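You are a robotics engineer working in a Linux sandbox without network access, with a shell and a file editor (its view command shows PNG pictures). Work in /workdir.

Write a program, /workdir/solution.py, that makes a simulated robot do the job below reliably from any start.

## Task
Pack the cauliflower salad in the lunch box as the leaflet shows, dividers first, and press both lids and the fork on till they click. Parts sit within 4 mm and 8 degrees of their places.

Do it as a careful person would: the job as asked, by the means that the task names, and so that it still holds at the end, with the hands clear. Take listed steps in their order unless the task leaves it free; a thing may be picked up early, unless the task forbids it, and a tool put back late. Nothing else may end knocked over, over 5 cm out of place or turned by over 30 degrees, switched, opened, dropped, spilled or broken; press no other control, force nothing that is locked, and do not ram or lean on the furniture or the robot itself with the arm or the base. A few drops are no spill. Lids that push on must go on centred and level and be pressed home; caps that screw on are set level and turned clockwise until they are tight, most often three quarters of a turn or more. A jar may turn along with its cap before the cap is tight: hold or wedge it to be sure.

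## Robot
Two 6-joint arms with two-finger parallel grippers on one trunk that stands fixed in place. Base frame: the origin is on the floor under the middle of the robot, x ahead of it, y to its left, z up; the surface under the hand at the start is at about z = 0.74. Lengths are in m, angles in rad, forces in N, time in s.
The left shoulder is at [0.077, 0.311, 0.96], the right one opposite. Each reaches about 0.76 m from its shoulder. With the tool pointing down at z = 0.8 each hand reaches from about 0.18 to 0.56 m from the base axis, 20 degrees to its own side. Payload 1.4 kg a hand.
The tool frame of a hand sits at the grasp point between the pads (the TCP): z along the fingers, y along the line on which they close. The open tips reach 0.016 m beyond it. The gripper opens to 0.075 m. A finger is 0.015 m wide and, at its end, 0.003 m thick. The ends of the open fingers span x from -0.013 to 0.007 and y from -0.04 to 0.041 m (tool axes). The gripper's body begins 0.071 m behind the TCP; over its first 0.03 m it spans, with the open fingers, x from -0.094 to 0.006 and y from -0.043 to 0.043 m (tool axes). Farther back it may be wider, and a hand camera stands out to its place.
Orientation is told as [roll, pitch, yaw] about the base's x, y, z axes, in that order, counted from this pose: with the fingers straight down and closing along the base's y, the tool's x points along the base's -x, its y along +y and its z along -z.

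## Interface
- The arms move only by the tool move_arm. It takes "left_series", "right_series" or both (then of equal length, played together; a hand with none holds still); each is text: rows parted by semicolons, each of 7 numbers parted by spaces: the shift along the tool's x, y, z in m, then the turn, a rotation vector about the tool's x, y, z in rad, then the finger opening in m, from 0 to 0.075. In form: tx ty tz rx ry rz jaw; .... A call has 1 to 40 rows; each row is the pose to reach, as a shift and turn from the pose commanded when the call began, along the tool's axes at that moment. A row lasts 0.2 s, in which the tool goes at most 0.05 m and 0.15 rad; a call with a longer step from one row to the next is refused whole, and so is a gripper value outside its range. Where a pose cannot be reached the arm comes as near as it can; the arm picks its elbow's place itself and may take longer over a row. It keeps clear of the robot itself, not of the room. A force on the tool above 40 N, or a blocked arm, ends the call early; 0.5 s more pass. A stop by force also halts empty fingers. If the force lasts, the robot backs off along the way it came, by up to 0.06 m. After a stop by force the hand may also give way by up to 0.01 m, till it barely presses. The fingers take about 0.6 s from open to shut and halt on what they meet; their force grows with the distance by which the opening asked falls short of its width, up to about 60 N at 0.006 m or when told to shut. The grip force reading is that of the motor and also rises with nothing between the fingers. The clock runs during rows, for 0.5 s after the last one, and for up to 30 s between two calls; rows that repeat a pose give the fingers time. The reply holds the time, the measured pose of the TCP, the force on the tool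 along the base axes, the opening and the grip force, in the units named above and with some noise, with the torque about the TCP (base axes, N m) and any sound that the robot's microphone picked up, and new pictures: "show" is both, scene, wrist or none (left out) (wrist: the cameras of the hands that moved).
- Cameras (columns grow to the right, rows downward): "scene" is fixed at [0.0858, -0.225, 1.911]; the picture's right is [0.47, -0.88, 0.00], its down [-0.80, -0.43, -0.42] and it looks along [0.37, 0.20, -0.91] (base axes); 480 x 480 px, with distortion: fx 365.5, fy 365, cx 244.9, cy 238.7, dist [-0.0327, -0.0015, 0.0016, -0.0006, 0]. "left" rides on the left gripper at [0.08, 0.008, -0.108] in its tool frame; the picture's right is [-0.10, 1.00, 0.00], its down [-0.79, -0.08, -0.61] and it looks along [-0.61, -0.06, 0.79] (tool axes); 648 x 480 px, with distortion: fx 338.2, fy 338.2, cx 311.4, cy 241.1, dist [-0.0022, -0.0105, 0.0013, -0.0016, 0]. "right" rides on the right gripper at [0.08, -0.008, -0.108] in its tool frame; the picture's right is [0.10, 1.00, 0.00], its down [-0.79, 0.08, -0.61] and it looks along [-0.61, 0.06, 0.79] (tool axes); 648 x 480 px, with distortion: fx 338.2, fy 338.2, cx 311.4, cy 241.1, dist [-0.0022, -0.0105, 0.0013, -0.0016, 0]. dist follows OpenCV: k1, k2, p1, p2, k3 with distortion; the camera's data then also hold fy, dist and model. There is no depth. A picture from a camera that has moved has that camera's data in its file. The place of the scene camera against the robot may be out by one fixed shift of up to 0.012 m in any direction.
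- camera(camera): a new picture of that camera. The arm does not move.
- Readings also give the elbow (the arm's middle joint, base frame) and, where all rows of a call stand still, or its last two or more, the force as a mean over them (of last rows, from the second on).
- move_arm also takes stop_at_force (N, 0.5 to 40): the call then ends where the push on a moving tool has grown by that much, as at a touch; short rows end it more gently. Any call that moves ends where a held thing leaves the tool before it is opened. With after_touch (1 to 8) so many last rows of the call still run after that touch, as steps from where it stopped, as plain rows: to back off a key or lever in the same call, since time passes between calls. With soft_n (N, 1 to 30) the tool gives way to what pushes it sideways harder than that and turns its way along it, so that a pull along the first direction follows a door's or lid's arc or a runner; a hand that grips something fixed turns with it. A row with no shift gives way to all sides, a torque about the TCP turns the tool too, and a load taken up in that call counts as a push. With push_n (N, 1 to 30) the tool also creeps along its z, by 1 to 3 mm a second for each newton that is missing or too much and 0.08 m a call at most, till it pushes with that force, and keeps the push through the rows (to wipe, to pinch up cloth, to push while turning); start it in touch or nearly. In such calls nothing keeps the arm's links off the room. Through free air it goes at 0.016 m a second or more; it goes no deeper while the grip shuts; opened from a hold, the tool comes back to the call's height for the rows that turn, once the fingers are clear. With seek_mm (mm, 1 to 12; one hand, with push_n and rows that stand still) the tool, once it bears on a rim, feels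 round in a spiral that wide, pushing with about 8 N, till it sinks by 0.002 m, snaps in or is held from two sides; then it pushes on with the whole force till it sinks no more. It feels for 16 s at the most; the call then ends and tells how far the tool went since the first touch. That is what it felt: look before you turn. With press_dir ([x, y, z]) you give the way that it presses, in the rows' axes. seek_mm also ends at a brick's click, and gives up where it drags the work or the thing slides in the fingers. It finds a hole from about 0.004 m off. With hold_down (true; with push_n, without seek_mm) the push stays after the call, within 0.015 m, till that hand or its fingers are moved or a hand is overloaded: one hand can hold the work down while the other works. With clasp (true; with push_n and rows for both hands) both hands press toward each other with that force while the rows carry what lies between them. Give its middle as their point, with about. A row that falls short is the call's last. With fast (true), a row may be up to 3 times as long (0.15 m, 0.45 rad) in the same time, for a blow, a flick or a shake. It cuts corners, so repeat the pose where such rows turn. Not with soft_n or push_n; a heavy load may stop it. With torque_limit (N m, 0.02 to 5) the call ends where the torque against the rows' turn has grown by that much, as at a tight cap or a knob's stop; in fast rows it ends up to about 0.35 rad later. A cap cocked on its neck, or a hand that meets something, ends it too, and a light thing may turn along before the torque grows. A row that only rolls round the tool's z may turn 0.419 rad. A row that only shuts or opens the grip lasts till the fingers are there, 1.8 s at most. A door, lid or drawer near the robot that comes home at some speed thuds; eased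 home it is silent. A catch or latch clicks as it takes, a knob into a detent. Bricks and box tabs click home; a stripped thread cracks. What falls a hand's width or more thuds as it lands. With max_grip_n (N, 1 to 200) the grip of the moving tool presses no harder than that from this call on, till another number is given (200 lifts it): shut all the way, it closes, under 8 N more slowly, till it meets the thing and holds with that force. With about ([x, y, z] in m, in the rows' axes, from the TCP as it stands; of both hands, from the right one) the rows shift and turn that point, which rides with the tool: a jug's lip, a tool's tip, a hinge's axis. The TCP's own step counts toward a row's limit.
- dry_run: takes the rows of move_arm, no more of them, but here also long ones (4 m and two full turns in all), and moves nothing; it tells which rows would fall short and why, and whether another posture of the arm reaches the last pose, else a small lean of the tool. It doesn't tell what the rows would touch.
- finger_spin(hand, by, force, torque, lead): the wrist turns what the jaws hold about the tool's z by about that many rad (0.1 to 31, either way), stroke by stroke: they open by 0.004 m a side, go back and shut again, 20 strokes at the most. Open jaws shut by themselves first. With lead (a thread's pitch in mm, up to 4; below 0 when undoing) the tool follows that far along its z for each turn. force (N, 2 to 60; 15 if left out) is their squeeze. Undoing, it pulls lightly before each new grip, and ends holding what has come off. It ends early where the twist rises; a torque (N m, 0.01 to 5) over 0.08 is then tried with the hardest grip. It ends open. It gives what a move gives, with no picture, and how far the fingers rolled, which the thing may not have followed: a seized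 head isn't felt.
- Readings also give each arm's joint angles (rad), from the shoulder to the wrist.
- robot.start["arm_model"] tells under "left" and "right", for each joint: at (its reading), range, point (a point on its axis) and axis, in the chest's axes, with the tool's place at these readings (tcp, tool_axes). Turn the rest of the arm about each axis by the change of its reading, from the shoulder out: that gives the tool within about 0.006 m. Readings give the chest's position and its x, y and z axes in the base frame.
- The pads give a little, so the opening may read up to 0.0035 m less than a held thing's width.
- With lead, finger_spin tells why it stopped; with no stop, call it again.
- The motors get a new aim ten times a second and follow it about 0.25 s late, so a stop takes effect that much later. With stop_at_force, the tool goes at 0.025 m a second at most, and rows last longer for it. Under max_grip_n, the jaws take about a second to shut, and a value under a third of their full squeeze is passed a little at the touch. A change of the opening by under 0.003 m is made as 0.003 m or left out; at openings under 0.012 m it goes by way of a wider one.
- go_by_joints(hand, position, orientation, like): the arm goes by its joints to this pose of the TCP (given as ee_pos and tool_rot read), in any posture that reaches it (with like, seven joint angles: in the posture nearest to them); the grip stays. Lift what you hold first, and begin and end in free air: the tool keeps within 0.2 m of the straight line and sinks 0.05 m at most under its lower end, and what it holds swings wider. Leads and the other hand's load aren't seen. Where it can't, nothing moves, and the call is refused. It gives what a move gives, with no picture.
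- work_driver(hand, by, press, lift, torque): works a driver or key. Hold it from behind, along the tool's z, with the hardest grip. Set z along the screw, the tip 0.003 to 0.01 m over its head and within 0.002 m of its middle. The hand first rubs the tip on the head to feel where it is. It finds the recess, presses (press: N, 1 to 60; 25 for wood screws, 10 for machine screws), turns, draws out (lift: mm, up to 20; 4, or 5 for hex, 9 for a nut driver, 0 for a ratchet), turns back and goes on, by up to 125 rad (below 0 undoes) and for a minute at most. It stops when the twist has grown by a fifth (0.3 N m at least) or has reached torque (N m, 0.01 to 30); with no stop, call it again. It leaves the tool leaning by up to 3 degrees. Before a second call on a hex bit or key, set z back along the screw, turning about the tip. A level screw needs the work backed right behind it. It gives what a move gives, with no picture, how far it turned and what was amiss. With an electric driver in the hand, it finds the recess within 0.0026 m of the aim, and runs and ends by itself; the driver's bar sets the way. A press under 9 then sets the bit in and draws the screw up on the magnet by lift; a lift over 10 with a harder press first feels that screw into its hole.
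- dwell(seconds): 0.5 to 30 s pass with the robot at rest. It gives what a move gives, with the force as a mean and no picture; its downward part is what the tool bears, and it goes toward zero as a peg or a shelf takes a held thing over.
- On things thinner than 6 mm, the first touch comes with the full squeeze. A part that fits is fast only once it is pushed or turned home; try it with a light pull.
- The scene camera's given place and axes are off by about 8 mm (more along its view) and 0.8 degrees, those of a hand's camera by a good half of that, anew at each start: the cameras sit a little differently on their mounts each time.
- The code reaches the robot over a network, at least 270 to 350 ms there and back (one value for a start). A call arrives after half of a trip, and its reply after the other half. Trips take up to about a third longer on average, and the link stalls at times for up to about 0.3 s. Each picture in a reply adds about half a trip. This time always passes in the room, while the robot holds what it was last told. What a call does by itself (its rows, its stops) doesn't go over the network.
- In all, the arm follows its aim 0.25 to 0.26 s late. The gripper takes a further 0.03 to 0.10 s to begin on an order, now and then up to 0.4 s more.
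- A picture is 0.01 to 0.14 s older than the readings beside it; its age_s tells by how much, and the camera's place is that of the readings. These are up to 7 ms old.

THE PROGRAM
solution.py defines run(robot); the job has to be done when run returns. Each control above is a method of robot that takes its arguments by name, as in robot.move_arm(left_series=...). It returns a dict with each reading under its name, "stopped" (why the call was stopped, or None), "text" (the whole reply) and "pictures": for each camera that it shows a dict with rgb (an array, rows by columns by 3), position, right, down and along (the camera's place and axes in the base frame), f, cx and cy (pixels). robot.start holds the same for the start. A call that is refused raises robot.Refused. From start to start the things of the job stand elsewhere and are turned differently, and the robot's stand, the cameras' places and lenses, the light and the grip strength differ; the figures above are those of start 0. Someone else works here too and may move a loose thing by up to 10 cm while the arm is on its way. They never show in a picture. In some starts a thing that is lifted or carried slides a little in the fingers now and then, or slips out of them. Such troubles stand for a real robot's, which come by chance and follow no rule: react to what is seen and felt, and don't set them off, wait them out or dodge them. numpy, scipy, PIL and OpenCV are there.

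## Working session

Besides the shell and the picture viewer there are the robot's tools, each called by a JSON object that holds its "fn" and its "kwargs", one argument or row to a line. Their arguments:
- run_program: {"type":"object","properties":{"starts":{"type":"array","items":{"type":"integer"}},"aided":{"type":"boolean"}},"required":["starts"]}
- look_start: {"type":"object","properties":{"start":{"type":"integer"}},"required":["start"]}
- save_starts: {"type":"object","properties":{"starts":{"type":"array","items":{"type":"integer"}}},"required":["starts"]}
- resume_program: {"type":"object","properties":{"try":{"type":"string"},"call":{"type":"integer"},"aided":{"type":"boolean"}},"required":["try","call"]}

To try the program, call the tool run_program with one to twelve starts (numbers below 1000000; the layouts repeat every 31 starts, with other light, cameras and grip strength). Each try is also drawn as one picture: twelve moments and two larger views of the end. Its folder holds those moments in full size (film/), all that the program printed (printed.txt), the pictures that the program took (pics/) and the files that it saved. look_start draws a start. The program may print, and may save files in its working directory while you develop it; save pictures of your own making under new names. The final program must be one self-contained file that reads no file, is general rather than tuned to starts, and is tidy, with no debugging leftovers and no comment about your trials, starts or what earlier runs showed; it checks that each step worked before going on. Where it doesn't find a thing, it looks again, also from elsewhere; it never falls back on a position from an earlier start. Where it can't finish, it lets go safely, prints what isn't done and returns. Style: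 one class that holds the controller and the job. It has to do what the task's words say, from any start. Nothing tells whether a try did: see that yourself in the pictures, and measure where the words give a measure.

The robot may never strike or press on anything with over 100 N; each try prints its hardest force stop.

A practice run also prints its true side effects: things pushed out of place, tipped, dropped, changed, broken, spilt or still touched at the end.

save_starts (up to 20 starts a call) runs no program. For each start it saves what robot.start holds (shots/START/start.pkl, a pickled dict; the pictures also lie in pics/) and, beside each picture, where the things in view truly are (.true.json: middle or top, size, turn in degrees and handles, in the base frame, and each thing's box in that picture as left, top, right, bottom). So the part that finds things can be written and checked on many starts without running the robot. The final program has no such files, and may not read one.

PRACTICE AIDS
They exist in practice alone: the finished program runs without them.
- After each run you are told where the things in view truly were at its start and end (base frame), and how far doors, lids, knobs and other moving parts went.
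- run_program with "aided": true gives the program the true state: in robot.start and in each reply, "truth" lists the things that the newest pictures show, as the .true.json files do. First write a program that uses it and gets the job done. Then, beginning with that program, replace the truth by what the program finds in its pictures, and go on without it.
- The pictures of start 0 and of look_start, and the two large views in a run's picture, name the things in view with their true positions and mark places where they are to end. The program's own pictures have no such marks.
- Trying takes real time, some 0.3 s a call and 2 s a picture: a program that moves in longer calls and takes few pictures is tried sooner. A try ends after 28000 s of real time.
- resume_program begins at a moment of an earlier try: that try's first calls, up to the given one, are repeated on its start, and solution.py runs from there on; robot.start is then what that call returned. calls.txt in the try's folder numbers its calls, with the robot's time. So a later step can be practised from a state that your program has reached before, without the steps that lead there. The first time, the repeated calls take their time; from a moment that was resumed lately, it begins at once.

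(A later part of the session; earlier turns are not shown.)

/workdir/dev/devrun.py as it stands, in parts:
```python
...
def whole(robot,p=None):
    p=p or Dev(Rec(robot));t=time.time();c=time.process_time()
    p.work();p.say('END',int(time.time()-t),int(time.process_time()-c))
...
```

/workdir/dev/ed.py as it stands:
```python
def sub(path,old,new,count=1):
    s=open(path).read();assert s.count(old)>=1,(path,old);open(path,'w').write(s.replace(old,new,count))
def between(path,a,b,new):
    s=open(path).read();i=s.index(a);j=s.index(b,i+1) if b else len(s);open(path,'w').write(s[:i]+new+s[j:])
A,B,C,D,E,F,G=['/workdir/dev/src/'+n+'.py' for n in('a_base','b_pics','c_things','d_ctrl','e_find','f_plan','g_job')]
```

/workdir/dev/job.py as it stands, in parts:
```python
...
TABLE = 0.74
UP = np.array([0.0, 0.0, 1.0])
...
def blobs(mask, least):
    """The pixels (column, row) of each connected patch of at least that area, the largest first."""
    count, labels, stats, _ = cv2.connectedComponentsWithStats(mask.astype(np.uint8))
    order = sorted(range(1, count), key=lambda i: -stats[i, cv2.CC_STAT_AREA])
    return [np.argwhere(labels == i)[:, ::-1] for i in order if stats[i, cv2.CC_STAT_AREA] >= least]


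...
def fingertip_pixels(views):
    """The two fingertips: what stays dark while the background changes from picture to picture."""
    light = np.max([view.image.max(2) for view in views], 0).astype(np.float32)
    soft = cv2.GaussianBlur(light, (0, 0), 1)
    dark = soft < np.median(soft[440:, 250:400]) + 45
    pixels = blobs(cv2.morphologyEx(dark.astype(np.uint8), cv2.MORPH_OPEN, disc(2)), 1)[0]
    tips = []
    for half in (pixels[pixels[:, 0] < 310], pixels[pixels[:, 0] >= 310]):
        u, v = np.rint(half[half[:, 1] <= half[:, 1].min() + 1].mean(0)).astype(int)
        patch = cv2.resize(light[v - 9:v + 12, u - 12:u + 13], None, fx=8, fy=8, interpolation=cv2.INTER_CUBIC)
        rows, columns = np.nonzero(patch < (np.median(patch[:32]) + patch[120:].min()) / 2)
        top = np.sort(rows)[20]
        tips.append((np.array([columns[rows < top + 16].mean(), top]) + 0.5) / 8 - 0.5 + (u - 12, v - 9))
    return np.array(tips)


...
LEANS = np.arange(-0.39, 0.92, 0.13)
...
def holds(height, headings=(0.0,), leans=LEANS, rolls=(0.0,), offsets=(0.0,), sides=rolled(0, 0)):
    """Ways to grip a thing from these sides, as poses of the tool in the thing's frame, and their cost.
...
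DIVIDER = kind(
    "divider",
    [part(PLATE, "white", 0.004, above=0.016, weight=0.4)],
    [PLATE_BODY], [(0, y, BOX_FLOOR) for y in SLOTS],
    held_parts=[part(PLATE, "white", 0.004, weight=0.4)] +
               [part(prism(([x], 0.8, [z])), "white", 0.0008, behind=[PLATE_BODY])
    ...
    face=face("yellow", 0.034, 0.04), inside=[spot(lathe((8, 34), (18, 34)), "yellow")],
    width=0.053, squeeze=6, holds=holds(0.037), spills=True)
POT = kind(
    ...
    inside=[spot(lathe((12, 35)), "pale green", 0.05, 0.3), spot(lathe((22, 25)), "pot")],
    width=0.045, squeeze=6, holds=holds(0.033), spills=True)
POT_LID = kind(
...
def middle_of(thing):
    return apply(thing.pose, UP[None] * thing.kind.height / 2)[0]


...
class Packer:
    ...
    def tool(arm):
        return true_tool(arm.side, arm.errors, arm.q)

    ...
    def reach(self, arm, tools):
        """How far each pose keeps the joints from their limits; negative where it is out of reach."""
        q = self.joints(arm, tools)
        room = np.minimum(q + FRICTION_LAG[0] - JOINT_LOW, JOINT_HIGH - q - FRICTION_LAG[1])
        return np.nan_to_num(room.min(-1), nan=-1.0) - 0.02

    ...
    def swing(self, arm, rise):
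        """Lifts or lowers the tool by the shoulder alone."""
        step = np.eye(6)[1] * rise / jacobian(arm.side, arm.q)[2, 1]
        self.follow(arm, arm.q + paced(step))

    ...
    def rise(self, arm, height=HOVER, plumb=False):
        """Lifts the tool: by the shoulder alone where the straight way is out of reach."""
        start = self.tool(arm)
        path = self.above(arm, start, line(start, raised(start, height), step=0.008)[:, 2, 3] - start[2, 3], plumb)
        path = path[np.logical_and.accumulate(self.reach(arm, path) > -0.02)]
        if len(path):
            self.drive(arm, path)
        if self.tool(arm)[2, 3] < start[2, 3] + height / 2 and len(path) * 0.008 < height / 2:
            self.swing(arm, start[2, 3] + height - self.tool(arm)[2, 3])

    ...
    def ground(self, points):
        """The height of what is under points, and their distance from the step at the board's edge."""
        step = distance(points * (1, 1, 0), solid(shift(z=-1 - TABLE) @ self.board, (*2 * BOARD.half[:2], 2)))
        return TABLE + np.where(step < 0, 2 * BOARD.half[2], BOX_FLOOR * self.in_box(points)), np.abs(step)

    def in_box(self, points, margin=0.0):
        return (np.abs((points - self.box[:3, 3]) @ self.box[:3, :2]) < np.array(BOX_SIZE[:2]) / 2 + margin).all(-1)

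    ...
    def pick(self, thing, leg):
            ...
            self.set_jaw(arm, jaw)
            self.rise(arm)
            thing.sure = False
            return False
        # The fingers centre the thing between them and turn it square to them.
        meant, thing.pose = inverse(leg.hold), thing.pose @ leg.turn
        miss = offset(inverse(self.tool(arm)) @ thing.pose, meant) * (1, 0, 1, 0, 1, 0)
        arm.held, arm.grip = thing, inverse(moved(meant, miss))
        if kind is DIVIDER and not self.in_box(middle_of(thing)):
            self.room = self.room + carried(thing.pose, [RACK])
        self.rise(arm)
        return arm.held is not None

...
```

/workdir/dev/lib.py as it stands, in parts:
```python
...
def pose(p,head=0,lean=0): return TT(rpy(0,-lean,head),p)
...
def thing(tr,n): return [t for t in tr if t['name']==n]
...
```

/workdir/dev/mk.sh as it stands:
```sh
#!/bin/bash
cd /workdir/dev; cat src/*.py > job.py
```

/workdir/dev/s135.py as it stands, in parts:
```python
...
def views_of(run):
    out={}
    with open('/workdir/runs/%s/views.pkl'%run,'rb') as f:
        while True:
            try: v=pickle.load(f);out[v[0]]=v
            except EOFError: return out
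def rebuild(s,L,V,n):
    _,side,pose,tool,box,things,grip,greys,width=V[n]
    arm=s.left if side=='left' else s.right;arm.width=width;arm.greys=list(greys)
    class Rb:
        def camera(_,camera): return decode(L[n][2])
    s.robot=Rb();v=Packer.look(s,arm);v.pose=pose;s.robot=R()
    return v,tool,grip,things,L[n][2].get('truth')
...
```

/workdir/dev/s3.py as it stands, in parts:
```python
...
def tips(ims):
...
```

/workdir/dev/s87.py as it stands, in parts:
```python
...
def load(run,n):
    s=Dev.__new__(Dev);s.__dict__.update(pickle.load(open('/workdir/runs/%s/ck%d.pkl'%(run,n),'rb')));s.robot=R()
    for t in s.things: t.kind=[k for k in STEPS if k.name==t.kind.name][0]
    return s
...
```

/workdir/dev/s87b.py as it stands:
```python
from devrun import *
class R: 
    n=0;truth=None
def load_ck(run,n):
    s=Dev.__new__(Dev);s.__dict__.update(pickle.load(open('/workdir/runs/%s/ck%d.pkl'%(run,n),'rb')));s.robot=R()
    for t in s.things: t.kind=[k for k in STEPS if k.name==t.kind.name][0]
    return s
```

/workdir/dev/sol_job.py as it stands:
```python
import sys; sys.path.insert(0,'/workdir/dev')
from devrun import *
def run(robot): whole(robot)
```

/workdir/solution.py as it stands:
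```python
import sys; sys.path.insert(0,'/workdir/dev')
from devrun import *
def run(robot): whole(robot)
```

```bash
cd /workdir/dev; cat > e_.py <<'E'
from ed import *
sub(D,'''        """Lifts the tool: by the shoulder alone where the straight way is out of reach."""''',
'''        """Lifts the tool: by the shoulder alone where the straight way out from among the things is out of reach."""''')
sub(D,'''        if self.tool(arm)[2, 3] < start[2, 3] + height / 2 and len(path) * 0.008 < height / 2:
            self.swing(arm, start[2, 3] + height - self.tool(arm)[2, 3])''',
'''        rest = min(start[2, 3] + height, TABLE + 0.17) - self.tool(arm)[2, 3]
        if rest > height / 2 > len(path) * 0.008:
            self.swing(arm, rest)''')
sub(C,'holds=holds(0.037), spills=True','holds=holds(0.037, leans=LEANS[2:]), spills=True')
sub(C,'holds=holds(0.033), spills=True','holds=holds(0.033, leans=LEANS[2:]), spills=True')
sub(B,'''        rows, columns = np.nonzero(patch < (np.median(patch[:32]) + patch[120:].min()) / 2)
        top = np.sort(rows)[20]
        tips.append((np.array([columns[rows < top + 16].mean(), top]) + 0.5) / 8 - 0.5 + (u - 12, v - 9))''',
'''        columns, rows = blobs(patch[56:] < (np.median(patch[:32]) + patch[120:].min()) / 2, 1)[0].T
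        top = np.sort(rows)[20]
        tips.append((np.array([columns[rows < top + 16].mean(), top]) + 0.5) / 8 - 0.5 + (u - 12, v - 2))''')
sub(F,'''        if kind is DIVIDER and not self.in_box(middle_of(thing)):
            self.room''','''        foot = thing.pose[:3, 3]
        if kind is DIVIDER and not self.in_box(foot) and foot[2] > self.ground(foot)[0] + 0.002:
            self.room''')
E
python e_.py; ./mk.sh; cat > s167.py <<'E'
from s135 import *
import glob,re
for run in sorted(glob.glob('/workdir/runs/05[45]_*')):
    run=run.split('/')[-1];L=load('/workdir/runs/'+run);V=views_of(run)
    n0=min(int(re.findall(r'ck(\d+)',p)[0]) for p in glob.glob('/workdir/runs/%s/ck*.pkl'%run));s=load_ck(run,n0)
    m=int(re.search(r'(\d+) SURVEY',open('/workdir/runs/%s/printed.txt'%run).read()).group(1))
    for a in s.arms:
        ns=[n for n in V if n<=m and V[n][1]==a.side][-12:]
        views=[rebuild(s,L,V,n)[0] for n in ns];print(run,a.side,(fingertip_pixels(views)-a.tips).ravel().round(1),end=' ')
    print(flush=True)
E
OMP_NUM_THREADS=1 python s167.py
```

```text
054_start160 left [-0.  -0.1 -0.   0. ] 054_start160 right [-0.  0.  0.  0.] 
054_start165 left [-0.1  0.  -0.   0. ] 054_start165 right [-0.  0. -0.  0.] 
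054_start167 left [-0.  0. -0.  0.] 054_start167 right [0. 0. 0. 0.] 
054_start171 left [0. 0. 0. 0.] 054_start171 right [-0.   0.  -0.   0.1] 
055_start162 left [-0.  0. -0.  0.] 055_start162 right [0.  0.1 0.  0. ] 
055_start171 left [ 0.   0.  -0.   0.1] 055_start171 right [-0.  0. -0.  0.] 
055_start217 left [ 0.   0.  -0.   0.1] 055_start217 right [ 0.   0.2 -0.   0. ] 
055_start219 left [-0.  0. -0.  0.] 055_start219 right [ 0.  0. -0.  0.] 
055_start222 left [-0.  0.  0.  0.] 055_start222 right [0.  0.2 0.  0. ] 
055_start226 left [-0.1  0.   0.1  0. ] 055_start226 right [-9.7  7.4 -0.   0.1] 
```

```bash
cd /workdir/dev; cat >> devrun.py <<'E'
def hushed(robot,p=None):
    import contextlib,re,collections
    with open('dev.txt','w') as f, contextlib.redirect_stdout(f): whole(robot,p)
    rows=open('dev.txt').read().split('\n');c=collections.Counter()
    for r in rows:
        for k in('PUT FAILED','PICK FAILED','HELD UP','NO PLAN','STRAIGHTEN','SLIDE','SURVEY','out of reach','left the tool','passed its limit','blocked','thud','STUDY'):
            c[k]+=k in r
    print({k:v for k,v in c.items() if v},*rows[-4:-1],sep='\n')
E
sed -i 's/whole(robot)/hushed(robot)/' sol_job.py; cp sol_job.py ../solution.py
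cat > brief.sh <<'E'
#!/bin/bash
# compact view of a dev log
f=/workdir/runs/$1/dev.txt; [ -f $f ] || f=/workdir/runs/$1/printed.txt
grep -v "grip sc\|confirm floret 3\|confirm cucumber 3" $f | grep -v "confirm.* e\[" | grep -v "down \[" | sed 's/cucumber chunk/cuc/; s/seen[0-9.]* d \[[^]]*\] //; s/ F \[.*//; s/ \+/ /g' | cut -c1-110
E
awk 'length>120' job.py | head
```

```text
(no output)
```

{"fn": "run_program", "kwargs": {
  "starts": [226,171,218,220,221,223,224,225,227,228,230,233],
  "aided": true
}}

```text
start 226: the program ran to its end; ended at 1627 s after 697 calls; force stops 0; side effects: none; picture: runs/056_start226/film.png
truly, at the start (base frame, m): lunch box middle [0.444, -0.075, 0.765], turned -92.0 degrees; divider middle [0.322, -0.309, 0.767], turned -87.0 degrees; divider middle [0.366, -0.307, 0.767], turned -87.0 degrees; raw floret middle [0.282, 0.125, 0.757], turned 12.0 degrees; raw floret middle [0.495, 0.426, 0.757], turned -126.0 degrees; raw floret middle [0.601, 0.427, 0.757], turned 18.0 degrees; raw floret middle [0.453, 0.175, 0.765], turned 165.0 degrees; raw floret middle [0.3, 0.354, 0.757], turned 115.0 degrees; raw floret middle [0.573, 0.268, 0.765], turned -30.0 degrees; cucumber chunk middle [0.539, 0.179, 0.76], turned -47.0 degrees; cucumber chunk middle [0.607, 0.177, 0.76], turned -102.0 degrees; cucumber chunk middle [0.491, 0.097, 0.752], turned 21.0 degrees; sweet corn cup middle [0.294, -0.032, 0.759], turned -121.0 degrees; dressing pot middle [0.353, 0.096, 0.758], turned -63.0 degrees; dressing pot lid middle [0.31, 0.217, 0.746], turned 87.0 degrees; lunch box lid middle [0.498, -0.461, 0.754], turned -89.0 degrees
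truly, at the end (base frame, m): lunch box middle [0.44, -0.075, 0.765], turned -92.0 degrees; divider middle [0.439, -0.121, 0.766], turned 178.0 degrees; divider middle [0.44, -0.064, 0.766], turned 178.0 degrees; raw floret middle [0.493, -0.037, 0.761], turned 25.0 degrees; raw floret middle [0.444, 0.012, 0.761], turned 142.0 degrees; raw floret middle [0.44, -0.035, 0.761], turned -74.0 degrees; raw floret middle [0.493, 0.012, 0.761], turned -2.0 degrees; raw floret middle [0.39, -0.034, 0.761], turned 160.0 degrees; raw floret middle [0.392, 0.015, 0.761], turned 162.0 degrees; cucumber chunk middle [0.389, -0.09, 0.756], turned -110.0 degrees; cucumber chunk middle [0.438, -0.092, 0.756], turned -45.0 degrees; cucumber chunk middle [0.489, -0.094, 0.756], turned -129.0 degrees; sweet corn cup middle [0.398, -0.154, 0.763], turned -32.0 degrees; dressing pot lid middle [0.476, -0.157, 0.778], turned 52.0 degrees; lunch box lid middle [0.44, -0.075, 0.797], turned -92.0 degrees; picnic fork middle [0.44, -0.08, 0.812], turned -92.0 degrees
{'SURVEY': 1, 'STUDY': 1}
696 DONE fork
The lunch box is packed and shut, with the fork on it.
697 END 1281 59

start 171: the program ran to its end; ended at 2233 s after 979 calls; force stops 0; side effects: none; picture: runs/056_start171/film.png
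truly, at the start (base frame, m): lunch box middle [0.583, -0.034, 0.765], turned -87.0 degrees; divider middle [0.477, -0.309, 0.767], turned -78.0 degrees; divider middle [0.52, -0.299, 0.767], turned -78.0 degrees; raw floret middle [0.494, 0.479, 0.757], turned -144.0 degrees; raw floret middle [0.708, 0.233, 0.765], turned -11.0 degrees; raw floret middle [0.724, 0.383, 0.765], turned 4.0 degrees; raw floret middle [0.437, 0.087, 0.757], turned 60.0 degrees; raw floret middle [0.648, 0.307, 0.765], turned 98.0 degrees; raw floret middle [0.552, 0.294, 0.765], turned 163.0 degrees; cucumber chunk middle [0.57, 0.134, 0.752], turned -22.0 degrees; cucumber chunk middle [0.515, 0.409, 0.756], turned 178.0 degrees; cucumber chunk middle [0.653, 0.129, 0.752], turned -10.0 degrees; sweet corn cup middle [0.486, 0.183, 0.759], turned -87.0 degrees; dressing pot middle [0.446, 0.262, 0.758], turned 18.0 degrees; dressing pot lid middle [0.44, 0.386, 0.746], turned 124.0 degrees; lunch box lid middle [0.673, -0.415, 0.754], turned -89.0 degrees
truly, at the end (base frame, m): lunch box middle [0.583, -0.031, 0.765], turned -87.0 degrees; divider middle [0.586, -0.078, 0.766], turned 3.0 degrees; divider middle [0.583, -0.02, 0.766], turned 3.0 degrees; raw floret middle [0.58, 0.008, 0.761], turned 54.0 degrees; raw floret middle [0.631, 0.011, 0.761], turned -38.0 degrees; raw floret middle [0.578, 0.056, 0.761], turned 64.0 degrees; raw floret middle [0.628, 0.061, 0.761], turned -11.0 degrees; raw floret middle [0.529, 0.006, 0.761], turned 57.0 degrees; raw floret middle [0.528, 0.055, 0.761], turned -106.0 degrees; cucumber chunk middle [0.633, -0.045, 0.756], turned -63.0 degrees; cucumber chunk middle [0.583, -0.049, 0.756], turned 153.0 degrees; cucumber chunk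 middle [0.533, -0.053, 0.756], turned -49.0 degrees; sweet corn cup middle [0.548, -0.114, 0.763], turned 51.0 degrees; dressing pot middle [0.627, -0.11, 0.762], turned -174.0 degrees; dressing pot lid middle [0.627, -0.11, 0.778], turned -117.0 degrees; lunch box lid middle [0.583, -0.031, 0.797], turned -87.0 degrees
{'PUT FAILED': 3, 'PICK FAILED': 1, 'STRAIGHTEN': 1, 'SURVEY': 1, 'left the tool': 1, 'STUDY': 4}
978 DONE fork
The lunch box is packed and shut, with the fork on it.
979 END 1754 72

start 218: the program ran to its end; ended at 1637 s after 677 calls; force stops 0; side effects: none; picture: runs/056_start218/film.png
truly, at the start (base frame, m): lunch box middle [0.491, 0.037, 0.765], turned -94.0 degrees; divider middle [0.343, -0.198, 0.767], turned -93.0 degrees; divider middle [0.387, -0.2, 0.767], turned -93.0 degrees; raw floret middle [0.518, 0.527, 0.757], turned 27.0 degrees; raw floret middle [0.518, 0.353, 0.765], turned 53.0 degrees; raw floret middle [0.624, 0.433, 0.765], turned 4.0 degrees; raw floret middle [0.36, 0.514, 0.757], turned -110.0 degrees; raw floret middle [0.635, 0.512, 0.757], turned -32.0 degrees; raw floret middle [0.655, 0.352, 0.765], turned 83.0 degrees; cucumber chunk middle [0.442, 0.527, 0.752], turned -43.0 degrees; cucumber chunk middle [0.452, 0.258, 0.76], turned 40.0 degrees; cucumber chunk middle [0.54, 0.277, 0.76], turned -6.0 degrees; sweet corn cup middle [0.332, 0.196, 0.759], turned -136.0 degrees; dressing pot middle [0.344, 0.301, 0.758], turned -79.0 degrees; dressing pot lid middle [0.358, 0.426, 0.746], turned -38.0 degrees; lunch box lid middle [0.552, -0.372, 0.754], turned -89.0 degrees
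truly, at the end (base frame, m): lunch box middle [0.487, 0.037, 0.765], turned -94.0 degrees; divider middle [0.485, -0.009, 0.766], turned 176.0 degrees; divider middle [0.489, 0.048, 0.766], turned 176.0 degrees; raw floret middle [0.491, 0.075, 0.761], turned 140.0 degrees; raw floret middle [0.542, 0.122, 0.761], turned -41.0 degrees; raw floret middle [0.444, 0.129, 0.761], turned -138.0 degrees; raw floret middle [0.492, 0.128, 0.761], turned -103.0 degrees; raw floret middle [0.541, 0.073, 0.761], turned 76.0 degrees; cucumber chunk middle [0.487, 0.02, 0.756], turned -137.0 degrees; cucumber chunk middle [0.536, 0.016, 0.756], turned -54.0 degrees; cucumber chunk middle [0.437, 0.022, 0.756], turned -114.0 degrees; sweet corn cup middle [0.443, -0.041, 0.763], turned 132.0 degrees; dressing pot lid middle [0.521, -0.046, 0.778], turned -162.0 degrees; lunch box lid middle [0.487, 0.037, 0.797], turned -94.0 degrees; picnic fork middle [0.487, 0.031, 0.812], turned -93.0 degrees; thin pole middle [0.398, -0.655, 0.796], turned -90.0 degrees
{'PUT FAILED': 2, 'SURVEY': 1, 'STUDY': 1}
676 DONE fork
The lunch box is packed and shut, with the fork on it.
677 END 1265 53

start 220: the program ran to its end; ended at 1787 s after 754 calls; force stops 0; side effects: none; picture: runs/056_start220/film.png
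truly, at the start (base frame, m): lunch box middle [0.439, -0.107, 0.765], turned -96.0 degrees; divider middle [0.311, -0.358, 0.767], turned -91.0 degrees; divider middle [0.355, -0.358, 0.767], turned -91.0 degrees; raw floret middle [0.422, 0.333, 0.765], turned -90.0 degrees; raw floret middle [0.476, 0.169, 0.765], turned 92.0 degrees; raw floret middle [0.574, 0.333, 0.765], turned 4.0 degrees; raw floret middle [0.595, 0.216, 0.765], turned 97.0 degrees; raw floret middle [0.498, 0.257, 0.765], turned 98.0 degrees; raw floret middle [0.48, 0.073, 0.757], turned -132.0 degrees; cucumber chunk middle [0.297, 0.024, 0.752], turned -170.0 degrees; cucumber chunk middle [0.329, 0.419, 0.752], turned -144.0 degrees; cucumber chunk middle [0.545, 0.421, 0.752], turned -3.0 degrees; sweet corn cup middle [0.309, 0.114, 0.759], turned -125.0 degrees; dressing pot middle [0.318, 0.207, 0.758], turned -103.0 degrees; dressing pot lid middle [0.319, 0.282, 0.746], turned 93.0 degrees; lunch box lid middle [0.522, -0.444, 0.754], turned -92.0 degrees
truly, at the end (base frame, m): lunch box middle [0.435, -0.109, 0.765], turned -96.0 degrees; divider middle [0.43, -0.154, 0.766], turned 174.0 degrees; divider middle [0.437, -0.098, 0.766], turned 174.0 degrees; raw floret middle [0.444, -0.019, 0.761], turned 173.0 degrees; raw floret middle [0.488, -0.075, 0.761], turned -35.0 degrees; raw floret middle [0.438, -0.071, 0.761], turned -62.0 degrees; raw floret middle [0.395, -0.014, 0.761], turned -177.0 degrees; raw floret middle [0.389, -0.065, 0.761], turned 78.0 degrees; raw floret middle [0.496, -0.027, 0.761], turned 133.0 degrees; cucumber chunk middle [0.483, -0.132, 0.756], turned -145.0 degrees; cucumber chunk middle [0.381, -0.121, 0.756], turned 118.0 degrees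; cucumber chunk middle [0.433, -0.128, 0.756], turned -39.0 degrees; sweet corn cup middle [0.387, -0.185, 0.763], turned -41.0 degrees; dressing pot middle [0.465, -0.194, 0.762], turned -80.0 degrees; dressing pot lid middle [0.465, -0.194, 0.778], turned 27.0 degrees; lunch box lid middle [0.435, -0.109, 0.797], turned -96.0 degrees
{'PICK FAILED': 1, 'SURVEY': 1, 'STUDY': 2}
753 DONE fork
The lunch box is packed and shut, with the fork on it.
754 END 1355 59

start 221: the program ran to its end; ended at 1937 s after 802 calls; force stops 0; side effects: none; picture: runs/056_start221/film.png
truly, at the start (base frame, m): lunch box middle [0.419, -0.054, 0.765], turned -87.0 degrees; divider middle [0.33, -0.27, 0.767], turned -103.0 degrees; divider middle [0.373, -0.28, 0.767], turned -103.0 degrees; raw floret middle [0.422, 0.383, 0.765], turned -90.0 degrees; raw floret middle [0.496, 0.276, 0.765], turned 175.0 degrees; raw floret middle [0.305, 0.469, 0.757], turned -31.0 degrees; raw floret middle [0.423, 0.296, 0.765], turned -55.0 degrees; raw floret middle [0.478, 0.483, 0.757], turned -73.0 degrees; raw floret middle [0.501, 0.143, 0.757], turned 148.0 degrees; cucumber chunk middle [0.275, 0.112, 0.752], turned 84.0 degrees; cucumber chunk middle [0.363, 0.391, 0.756], turned -169.0 degrees; cucumber chunk middle [0.61, 0.261, 0.76], turned 121.0 degrees; sweet corn cup middle [0.354, 0.131, 0.759], turned -163.0 degrees; dressing pot middle [0.321, 0.267, 0.758], turned -87.0 degrees; dressing pot lid middle [0.289, 0.379, 0.746], turned 148.0 degrees; lunch box lid middle [0.508, -0.398, 0.754], turned -90.0 degrees
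truly, at the end (base frame, m): lunch box middle [0.416, -0.054, 0.765], turned -86.0 degrees; divider middle [0.42, -0.099, 0.766], turned -176.0 degrees; divider middle [0.416, -0.042, 0.766], turned -176.0 degrees; raw floret middle [0.363, -0.019, 0.761], turned -42.0 degrees; raw floret middle [0.463, -0.011, 0.761], turned 42.0 degrees; raw floret middle [0.41, 0.036, 0.761], turned -117.0 degrees; raw floret middle [0.358, 0.031, 0.761], turned -112.0 degrees; raw floret middle [0.413, -0.014, 0.761], turned -158.0 degrees; raw floret middle [0.461, 0.038, 0.761], turned -180.0 degrees; cucumber chunk middle [0.468, -0.069, 0.756], turned 103.0 degrees; cucumber chunk middle [0.417, -0.07, 0.756], turned -1.0 degrees; cucumber chunk middle [0.368, -0.074, 0.756], turned 96.0 degrees; sweet corn cup middle [0.382, -0.137, 0.763], turned -114.0 degrees; dressing pot middle [0.459, -0.132, 0.762], turned 144.0 degrees; dressing pot lid middle [0.459, -0.132, 0.778], turned 137.0 degrees; lunch box lid middle [0.416, -0.054, 0.797], turned -86.0 degrees
{'PUT FAILED': 1, 'PICK FAILED': 1, 'SURVEY': 1, 'out of reach': 2, 'left the tool': 2, 'STUDY': 3}
801 DONE fork
The lunch box is packed and shut, with the fork on it.
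802 END 1491 75

start 223: the program ran to its end; ended at 678 s after 235 calls; force stops 0; side effects: none; picture: runs/056_start223/film.png
truly, at the start (base frame, m): lunch box middle [0.503, -0.028, 0.765], turned -90.0 degrees; divider middle [0.37, -0.288, 0.767], turned -106.0 degrees; divider middle [0.412, -0.3, 0.767], turned -106.0 degrees; raw floret middle [0.519, 0.147, 0.757], turned 176.0 degrees; raw floret middle [0.523, 0.408, 0.765], turned -91.0 degrees; raw floret middle [0.624, 0.383, 0.765], turned 4.0 degrees; raw floret middle [0.333, 0.22, 0.757], turned -58.0 degrees; raw floret middle [0.556, 0.481, 0.757], turned -166.0 degrees; raw floret middle [0.341, 0.153, 0.757], turned -92.0 degrees; cucumber chunk middle [0.41, 0.467, 0.752], turned 3.0 degrees; cucumber chunk middle [0.61, 0.302, 0.76], turned -89.0 degrees; cucumber chunk middle [0.677, 0.253, 0.758], turned 116.0 degrees; sweet corn cup middle [0.417, 0.142, 0.759], turned -59.0 degrees; dressing pot middle [0.365, 0.296, 0.758], turned -157.0 degrees; dressing pot lid middle [0.365, 0.373, 0.746], turned 2.0 degrees; lunch box lid middle [0.555, -0.399, 0.754], turned -94.0 degrees
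truly, at the end (base frame, m): lunch box middle [0.498, -0.029, 0.765], turned -90.0 degrees; divider middle [0.498, -0.075, 0.766], turned 180.0 degrees; divider middle [0.498, -0.018, 0.766], turned 180.0 degrees; raw floret middle [0.519, 0.147, 0.757], turned 176.0 degrees; raw floret middle [0.523, 0.408, 0.765], turned -91.0 degrees; raw floret middle [0.624, 0.383, 0.765], turned 4.0 degrees; raw floret middle [0.333, 0.22, 0.757], turned -58.0 degrees; raw floret middle [0.556, 0.481, 0.757], turned -166.0 degrees; raw floret middle [0.341, 0.153, 0.757], turned -92.0 degrees; cucumber chunk middle [0.41, 0.467, 0.752], turned 3.0 degrees; cucumber chunk middle [0.61, 0.302, 0.76], turned -89.0 degrees; cucumber chunk middle [0.677, 0.253, 0.758], turned 116.0 degrees; sweet corn cup middle [0.417, 0.142, 0.759], turned -59.0 degrees; dressing pot middle [0.365, 0.296, 0.758], turned -157.0 degrees; dressing pot lid middle [0.365, 0.373, 0.746], turned 2.0 degrees; lunch box lid middle [0.555, -0.399, 0.754], turned -94.0 degrees
{'SURVEY': 2}
Stopped: a floret was not found
Not done: floret, cucumber chunk, corn cup, dressing pot, dressing pot lid, lunch box lid, fork
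235 END 601 104

start 224: the program ran to its end; ended at 2251 s after 959 calls; force stops 0; side effects: none; picture: runs/056_start224/film.png
truly, at the start (base frame, m): lunch box middle [0.553, 0.072, 0.765], turned -90.0 degrees; divider middle [0.412, -0.215, 0.767], turned -103.0 degrees; divider middle [0.455, -0.225, 0.767], turned -103.0 degrees; raw floret middle [0.522, 0.483, 0.765], turned -90.0 degrees; raw floret middle [0.704, 0.39, 0.765], turned 101.0 degrees; raw floret middle [0.674, 0.483, 0.765], turned 4.0 degrees; raw floret middle [0.443, 0.569, 0.757], turned 85.0 degrees; raw floret middle [0.592, 0.583, 0.757], turned -68.0 degrees; raw floret middle [0.48, 0.232, 0.757], turned -24.0 degrees; cucumber chunk middle [0.497, 0.418, 0.76], turned -10.0 degrees; cucumber chunk middle [0.462, 0.502, 0.752], turned 157.0 degrees; cucumber chunk middle [0.593, 0.255, 0.752], turned -61.0 degrees; sweet corn cup middle [0.402, 0.234, 0.759], turned 11.0 degrees; dressing pot middle [0.423, 0.397, 0.758], turned 93.0 degrees; dressing pot lid middle [0.363, 0.515, 0.746], turned -149.0 degrees; lunch box lid middle [0.642, -0.277, 0.754], turned -89.0 degrees
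truly, at the end (base frame, m): lunch box middle [0.553, 0.07, 0.765], turned -90.0 degrees; divider middle [0.553, 0.024, 0.766], turned 180.0 degrees; divider middle [0.553, 0.081, 0.766], turned 180.0 degrees; raw floret middle [0.604, 0.111, 0.761], turned -71.0 degrees; raw floret middle [0.555, 0.109, 0.761], turned -36.0 degrees; raw floret middle [0.502, 0.16, 0.761], turned 151.0 degrees; raw floret middle [0.502, 0.108, 0.761], turned 56.0 degrees; raw floret middle [0.553, 0.159, 0.761], turned -171.0 degrees; raw floret middle [0.604, 0.159, 0.761], turned 110.0 degrees; cucumber chunk middle [0.502, 0.053, 0.756], turned -28.0 degrees; cucumber chunk middle [0.553, 0.052, 0.756], turned 112.0 degrees; cucumber chunk middle [0.603, 0.052, 0.756], turned -78.0 degrees; sweet corn cup middle [0.514, -0.011, 0.763], turned 131.0 degrees; dressing pot middle [0.592, -0.011, 0.762], turned 110.0 degrees; dressing pot lid middle [0.592, -0.011, 0.778], turned -99.0 degrees; lunch box lid middle [0.553, 0.07, 0.797], turned -90.0 degrees
{'PICK FAILED': 2, 'SURVEY': 1, 'left the tool': 1, 'STUDY': 2}
958 DONE fork
The lunch box is packed and shut, with the fork on it.
959 END 1755 75

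start 225: the program ran to its end; ended at 2052 s after 842 calls; force stops 0; side effects: none; picture: runs/056_start225/film.png
truly, at the start (base frame, m): lunch box middle [0.456, -0.045, 0.765], turned -78.0 degrees; divider middle [0.333, -0.282, 0.767], turned -90.0 degrees; divider middle [0.377, -0.282, 0.767], turned -90.0 degrees; raw floret middle [0.472, 0.383, 0.765], turned -90.0 degrees; raw floret middle [0.581, 0.303, 0.765], turned 105.0 degrees; raw floret middle [0.604, 0.474, 0.757], turned -16.0 degrees; raw floret middle [0.319, 0.261, 0.757], turned -79.0 degrees; raw floret middle [0.533, 0.127, 0.757], turned -103.0 degrees; raw floret middle [0.486, 0.47, 0.757], turned 179.0 degrees; cucumber chunk middle [0.389, 0.461, 0.752], turned -27.0 degrees; cucumber chunk middle [0.465, 0.131, 0.752], turned 96.0 degrees; cucumber chunk middle [0.656, 0.25, 0.76], turned -120.0 degrees; sweet corn cup middle [0.365, 0.166, 0.759], turned -73.0 degrees; dressing pot middle [0.381, 0.25, 0.758], turned -89.0 degrees; dressing pot lid middle [0.381, 0.383, 0.746], turned 5.0 degrees; lunch box lid middle [0.565, -0.4, 0.754], turned -97.0 degrees
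truly, at the end (base frame, m): lunch box middle [0.456, -0.045, 0.765], turned -78.0 degrees; divider middle [0.466, -0.09, 0.766], turned -168.0 degrees; divider middle [0.454, -0.034, 0.766], turned -168.0 degrees; raw floret middle [0.399, -0.017, 0.761], turned -109.0 degrees; raw floret middle [0.496, 0.003, 0.761], turned 40.0 degrees; raw floret middle [0.448, -0.005, 0.761], turned -93.0 degrees; raw floret middle [0.387, 0.031, 0.761], turned -150.0 degrees; raw floret middle [0.487, 0.053, 0.761], turned -63.0 degrees; raw floret middle [0.437, 0.043, 0.761], turned 102.0 degrees; cucumber chunk middle [0.461, -0.064, 0.756], turned 136.0 degrees; cucumber chunk middle [0.508, -0.051, 0.756], turned 136.0 degrees; cucumber chunk middle [0.411, -0.072, 0.756], turned -79.0 degrees; sweet corn cup middle [0.435, -0.133, 0.763], turned -32.0 degrees; dressing pot middle [0.513, -0.116, 0.762], turned 13.0 degrees; dressing pot lid middle [0.513, -0.116, 0.778], turned -31.0 degrees; lunch box lid middle [0.456, -0.045, 0.797], turned -78.0 degrees
{'PUT FAILED': 3, 'PICK FAILED': 1, 'SURVEY': 1, 'STUDY': 2}
841 DONE fork
The lunch box is packed and shut, with the fork on it.
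842 END 1603 59

start 227: the program ran to its end; ended at 1694 s after 708 calls; force stops 0; side effects: none; picture: runs/056_start227/film.png
truly, at the start (base frame, m): lunch box middle [0.49, -0.019, 0.765], turned -94.0 degrees; divider middle [0.354, -0.302, 0.767], turned -67.0 degrees; divider middle [0.395, -0.284, 0.767], turned -67.0 degrees; raw floret middle [0.389, 0.271, 0.757], turned 76.0 degrees; raw floret middle [0.416, 0.228, 0.755], turned -13.0 degrees; raw floret middle [0.624, 0.383, 0.765], turned 4.0 degrees; raw floret middle [0.472, 0.307, 0.765], turned 51.0 degrees; raw floret middle [0.548, 0.307, 0.765], turned 98.0 degrees; raw floret middle [0.62, 0.473, 0.757], turned 87.0 degrees; cucumber chunk middle [0.544, 0.456, 0.752], turned 53.0 degrees; cucumber chunk middle [0.563, 0.206, 0.76], turned 75.0 degrees; cucumber chunk middle [0.344, 0.091, 0.752], turned 21.0 degrees; sweet corn cup middle [0.356, 0.175, 0.759], turned -83.0 degrees; dressing pot middle [0.323, 0.271, 0.758], turned 10.0 degrees; dressing pot lid middle [0.377, 0.397, 0.746], turned 102.0 degrees; lunch box lid middle [0.587, -0.412, 0.754], turned -92.0 degrees
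truly, at the end (base frame, m): lunch box middle [0.487, -0.02, 0.765], turned -94.0 degrees; divider middle [0.484, -0.066, 0.766], turned -4.0 degrees; divider middle [0.488, -0.009, 0.766], turned -4.0 degrees; raw floret middle [0.539, 0.015, 0.761], turned -4.0 degrees; raw floret middle [0.542, 0.067, 0.761], turned -110.0 degrees; raw floret middle [0.493, 0.07, 0.761], turned -75.0 degrees; raw floret middle [0.442, 0.072, 0.761], turned -74.0 degrees; raw floret middle [0.438, 0.023, 0.761], turned 35.0 degrees; raw floret middle [0.49, 0.019, 0.761], turned -21.0 degrees; cucumber chunk middle [0.436, -0.033, 0.756], turned -18.0 degrees; cucumber chunk middle [0.535, -0.04, 0.756], turned 107.0 degrees; sweet corn cup middle [0.443, -0.098, 0.763], turned -41.0 degrees; dressing pot lid middle [0.52, -0.104, 0.778], turned -80.0 degrees; lunch box lid middle [0.487, -0.02, 0.797], turned -94.0 degrees; picnic fork middle [0.486, -0.025, 0.812], turned -94.0 degrees; divider rack middle [0.376, -0.292, 0.748], turned -67.0 degrees
{'SURVEY': 1, 'out of reach': 1, 'STUDY': 2}
707 DONE fork
The lunch box is packed and shut, with the fork on it.
708 END 1317 59

start 228: the program ran to its end; ended at 2576 s after 1126 calls; force stops 0; side effects: none; picture: runs/056_start228/film.png
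truly, at the start (base frame, m): lunch box middle [0.386, 0.027, 0.765], turned -94.0 degrees; divider middle [0.248, -0.19, 0.767], turned -103.0 degrees; divider middle [0.291, -0.2, 0.767], turned -103.0 degrees; raw floret middle [0.372, 0.433, 0.765], turned -90.0 degrees; raw floret middle [0.393, 0.524, 0.757], turned -62.0 degrees; raw floret middle [0.471, 0.532, 0.757], turned -43.0 degrees; raw floret middle [0.45, 0.344, 0.765], turned 66.0 degrees; raw floret middle [0.361, 0.205, 0.757], turned 174.0 degrees; raw floret middle [0.455, 0.191, 0.757], turned -79.0 degrees; cucumber chunk middle [0.274, 0.33, 0.752], turned 4.0 degrees; cucumber chunk middle [0.442, 0.262, 0.76], turned 106.0 degrees; cucumber chunk middle [0.558, 0.281, 0.76], turned -119.0 degrees; sweet corn cup middle [0.278, 0.227, 0.759], turned -90.0 degrees; dressing pot middle [0.251, 0.16, 0.758], turned 106.0 degrees; dressing pot lid middle [0.283, 0.416, 0.746], turned -128.0 degrees; lunch box lid middle [0.448, -0.364, 0.754], turned -91.0 degrees
truly, at the end (base frame, m): lunch box middle [0.36, 0.011, 0.765], turned -94.0 degrees; divider middle [0.357, -0.034, 0.766], turned 176.0 degrees; divider middle [0.36, 0.023, 0.766], turned 176.0 degrees; raw floret middle [0.315, 0.104, 0.761], turned -140.0 degrees; raw floret middle [0.311, 0.055, 0.761], turned -18.0 degrees; raw floret middle [0.366, 0.1, 0.761], turned -136.0 degrees; raw floret middle [0.413, 0.046, 0.761], turned -117.0 degrees; raw floret middle [0.415, 0.098, 0.761], turned -9.0 degrees; raw floret middle [0.363, 0.05, 0.761], turned -169.0 degrees; cucumber chunk middle [0.309, -0.003, 0.756], turned -173.0 degrees; cucumber chunk middle [0.41, -0.009, 0.756], turned 7.0 degrees; cucumber chunk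 middle [0.358, -0.004, 0.756], turned 179.0 degrees; sweet corn cup middle [0.316, -0.067, 0.763], turned -66.0 degrees; dressing pot middle [0.393, -0.073, 0.762], turned 116.0 degrees; dressing pot lid middle [0.393, -0.073, 0.778], turned -132.0 degrees; lunch box lid middle [0.36, 0.011, 0.797], turned -94.0 degrees
{'PUT FAILED': 15, 'PICK FAILED': 2, 'NO PLAN': 1, 'STRAIGHTEN': 6, 'SLIDE': 1, 'SURVEY': 1, 'left the tool': 1, 'STUDY': 8}
1125 DONE fork
The lunch box is packed and shut, with the fork on it.
1126 END 2343 78

start 230: the program ran to its end; ended at 1717 s after 697 calls; force stops 0; side effects: none; picture: runs/056_start230/film.png
truly, at the start (base frame, m): lunch box middle [0.404, -0.027, 0.765], turned -89.0 degrees; divider middle [0.248, -0.328, 0.767], turned -73.0 degrees; divider middle [0.29, -0.315, 0.767], turned -73.0 degrees; raw floret middle [0.344, 0.481, 0.757], turned -83.0 degrees; raw floret middle [0.345, 0.13, 0.757], turned 5.0 degrees; raw floret middle [0.524, 0.383, 0.765], turned 4.0 degrees; raw floret middle [0.437, 0.491, 0.757], turned 14.0 degrees; raw floret middle [0.541, 0.467, 0.757], turned -4.0 degrees; raw floret middle [0.255, 0.268, 0.757], turned 167.0 degrees; cucumber chunk middle [0.364, 0.2, 0.76], turned 145.0 degrees; cucumber chunk middle [0.513, 0.311, 0.76], turned -70.0 degrees; cucumber chunk middle [0.295, 0.195, 0.752], turned -86.0 degrees; sweet corn cup middle [0.26, 0.117, 0.759], turned 177.0 degrees; dressing pot middle [0.224, 0.193, 0.758], turned -168.0 degrees; dressing pot lid middle [0.265, 0.365, 0.746], turned 15.0 degrees; lunch box lid middle [0.486, -0.394, 0.754], turned -93.0 degrees
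truly, at the end (base frame, m): lunch box middle [0.399, -0.028, 0.765], turned -89.0 degrees; divider middle [0.4, -0.074, 0.766], turned 1.0 degrees; divider middle [0.399, -0.017, 0.766], turned 1.0 degrees; raw floret middle [0.345, 0.011, 0.761], turned -36.0 degrees; raw floret middle [0.448, 0.061, 0.761], turned -159.0 degrees; raw floret middle [0.345, 0.058, 0.761], turned 170.0 degrees; raw floret middle [0.399, 0.01, 0.761], turned -76.0 degrees; raw floret middle [0.396, 0.062, 0.761], turned -93.0 degrees; raw floret middle [0.447, 0.013, 0.761], turned 3.0 degrees; cucumber chunk middle [0.449, -0.042, 0.756], turned 56.0 degrees; cucumber chunk middle [0.399, -0.045, 0.756], turned -159.0 degrees; cucumber chunk middle [0.349, -0.046, 0.756], turned 125.0 degrees; sweet corn cup middle [0.362, -0.11, 0.763], turned -93.0 degrees; dressing pot lid middle [0.44, -0.11, 0.778], turned -137.0 degrees; lunch box lid middle [0.399, -0.028, 0.797], turned -89.0 degrees; picnic fork middle [0.399, -0.034, 0.812], turned -89.0 degrees
{'NO PLAN': 1, 'SLIDE': 2, 'SURVEY': 1, 'STUDY': 4}
696 DONE fork
The lunch box is packed and shut, with the fork on it.
697 END 1304 57

start 233: the program ran to its end; ended at 1998 s after 873 calls; force stops 0; side effects: none; picture: runs/056_start233/film.png
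truly, at the start (base frame, m): lunch box middle [0.583, -0.034, 0.765], turned -87.0 degrees; divider middle [0.477, -0.309, 0.767], turned -78.0 degrees; divider middle [0.52, -0.3, 0.767], turned -78.0 degrees; raw floret middle [0.494, 0.479, 0.757], turned -144.0 degrees; raw floret middle [0.708, 0.232, 0.765], turned -12.0 degrees; raw floret middle [0.724, 0.383, 0.765], turned 4.0 degrees; raw floret middle [0.437, 0.086, 0.757], turned 60.0 degrees; raw floret middle [0.648, 0.307, 0.765], turned 98.0 degrees; raw floret middle [0.552, 0.294, 0.765], turned 163.0 degrees; cucumber chunk middle [0.57, 0.134, 0.752], turned -22.0 degrees; cucumber chunk middle [0.515, 0.409, 0.756], turned 178.0 degrees; cucumber chunk middle [0.653, 0.129, 0.752], turned -10.0 degrees; sweet corn cup middle [0.486, 0.182, 0.759], turned -87.0 degrees; dressing pot middle [0.446, 0.262, 0.758], turned 18.0 degrees; dressing pot lid middle [0.44, 0.386, 0.746], turned 124.0 degrees; lunch box lid middle [0.673, -0.415, 0.754], turned -89.0 degrees
truly, at the end (base frame, m): lunch box middle [0.57, -0.061, 0.765], turned -87.0 degrees; divider middle [0.572, -0.107, 0.766], turned 3.0 degrees; divider middle [0.57, -0.05, 0.766], turned 3.0 degrees; raw floret middle [0.566, -0.022, 0.761], turned 54.0 degrees; raw floret middle [0.616, -0.018, 0.761], turned -25.0 degrees; raw floret middle [0.565, 0.029, 0.761], turned -11.0 degrees; raw floret middle [0.615, 0.029, 0.761], turned -25.0 degrees; raw floret middle [0.515, -0.022, 0.761], turned 85.0 degrees; raw floret middle [0.515, 0.025, 0.761], turned -104.0 degrees; cucumber chunk middle [0.623, -0.074, 0.756], turned -2.0 degrees; cucumber chunk middle [0.569, -0.079, 0.756], turned -15.0 degrees; cucumber chunk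 middle [0.52, -0.081, 0.756], turned 9.0 degrees; sweet corn cup middle [0.535, -0.143, 0.763], turned -39.0 degrees; dressing pot middle [0.614, -0.139, 0.762], turned 21.0 degrees; dressing pot lid middle [0.614, -0.139, 0.778], turned 51.0 degrees; lunch box lid middle [0.57, -0.061, 0.797], turned -87.0 degrees
{'SURVEY': 1, 'STUDY': 3}
872 DONE fork
The lunch box is packed and shut, with the fork on it.
873 END 1502 69
```

```bash
cd /workdir/dev; cat ../runs/056_start223/dev.txt | grep -v "grip sc" | cut -c1-250; ls ../runs/056_start223/ck*
```

```text
52 SURVEY
71   admit [('floret', 0.26)] []
91   admit [('floret', 0.16)] []
111   admit [] []
111   missing [('floret', 1)] unsure ['cucumber chunk', 'floret']
111 PICK divider [ 0.412 -0.303] right cost0.0 direct
113   confirm divider 1 sc0.99 seen0.87 d [-1.8, 0.4, -0.0] e[-1.4, -2.9, -0.5] t0/0
121   down [-1.0, -0.1, -0.3] [0.1, 0.0, 0.1] att [74.0, 15.0, 0.0] F [0.0, -0.0, 3.0]
139   down [-1.3, -0.8, 1.6] [0.1, 0.2, -0.1] att [-0.0, 15.0, -0.0] F [1.0, -0.0, 3.0]
139   SLOT from 55.8 to 1.6 el-0.50 F [1.0, -0.0, 3.0]
139   let go est[-1.3, -0.8, 1.6] t0 F [1.0, -0.0, 3.0]
142   confirm divider 1 sc1.00 seen0.76 d [-1.6, -0.4, -0.1] est[-1.6, -0.4, -0.1] t0 TRUE[-1.0, -0.3, 0.0] t0
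142 PICK divider [ 0.37  -0.291] right cost0.0 direct
144   confirm divider 1 sc0.94 seen0.92 d [0.1, -0.4, 0.1] e[-0.1, -3.9, -1.0] t0/7
154   down [-2.1, -0.0, -0.9] [-0.2, 0.7, 0.1] att [73.0, 7.0, 0.0] F [-0.0, 1.0, 3.0]
171   down [-2.4, -0.8, -0.6] [-0.1, 0.7, 0.1] att [-0.0, 7.0, -0.0] F [-3.0, -2.0, 3.0]
171   SLOT from 55.2 to -0.6 el-0.49 F [-3.0, -2.0, 3.0]
171   let go est[-2.6, -0.8, -0.8] t0 F [-3.0, -2.0, 3.0]
174   confirm divider 1 sc0.97 seen0.78 d [0.1, -0.1, -0.1] est[0.1, -0.1, -0.1] t0 TRUE[0.3, -0.2, 0.0] t0
174 DONE divider
174 SURVEY
194   admit [('floret', 0.2)] []
214   admit [] []
234   admit [] []
234   missing [('floret', 1)] unsure ['cucumber chunk', 'floret', 'fork', 'floret']
Stopped: a floret was not found
Not done: floret, cucumber chunk, corn cup, dressing pot, dressing pot lid, lunch box lid, fork
235 END 601 104
../runs/056_start223/ck111.pkl
../runs/056_start223/ck142.pkl
../runs/056_start223/ck174.pkl
```

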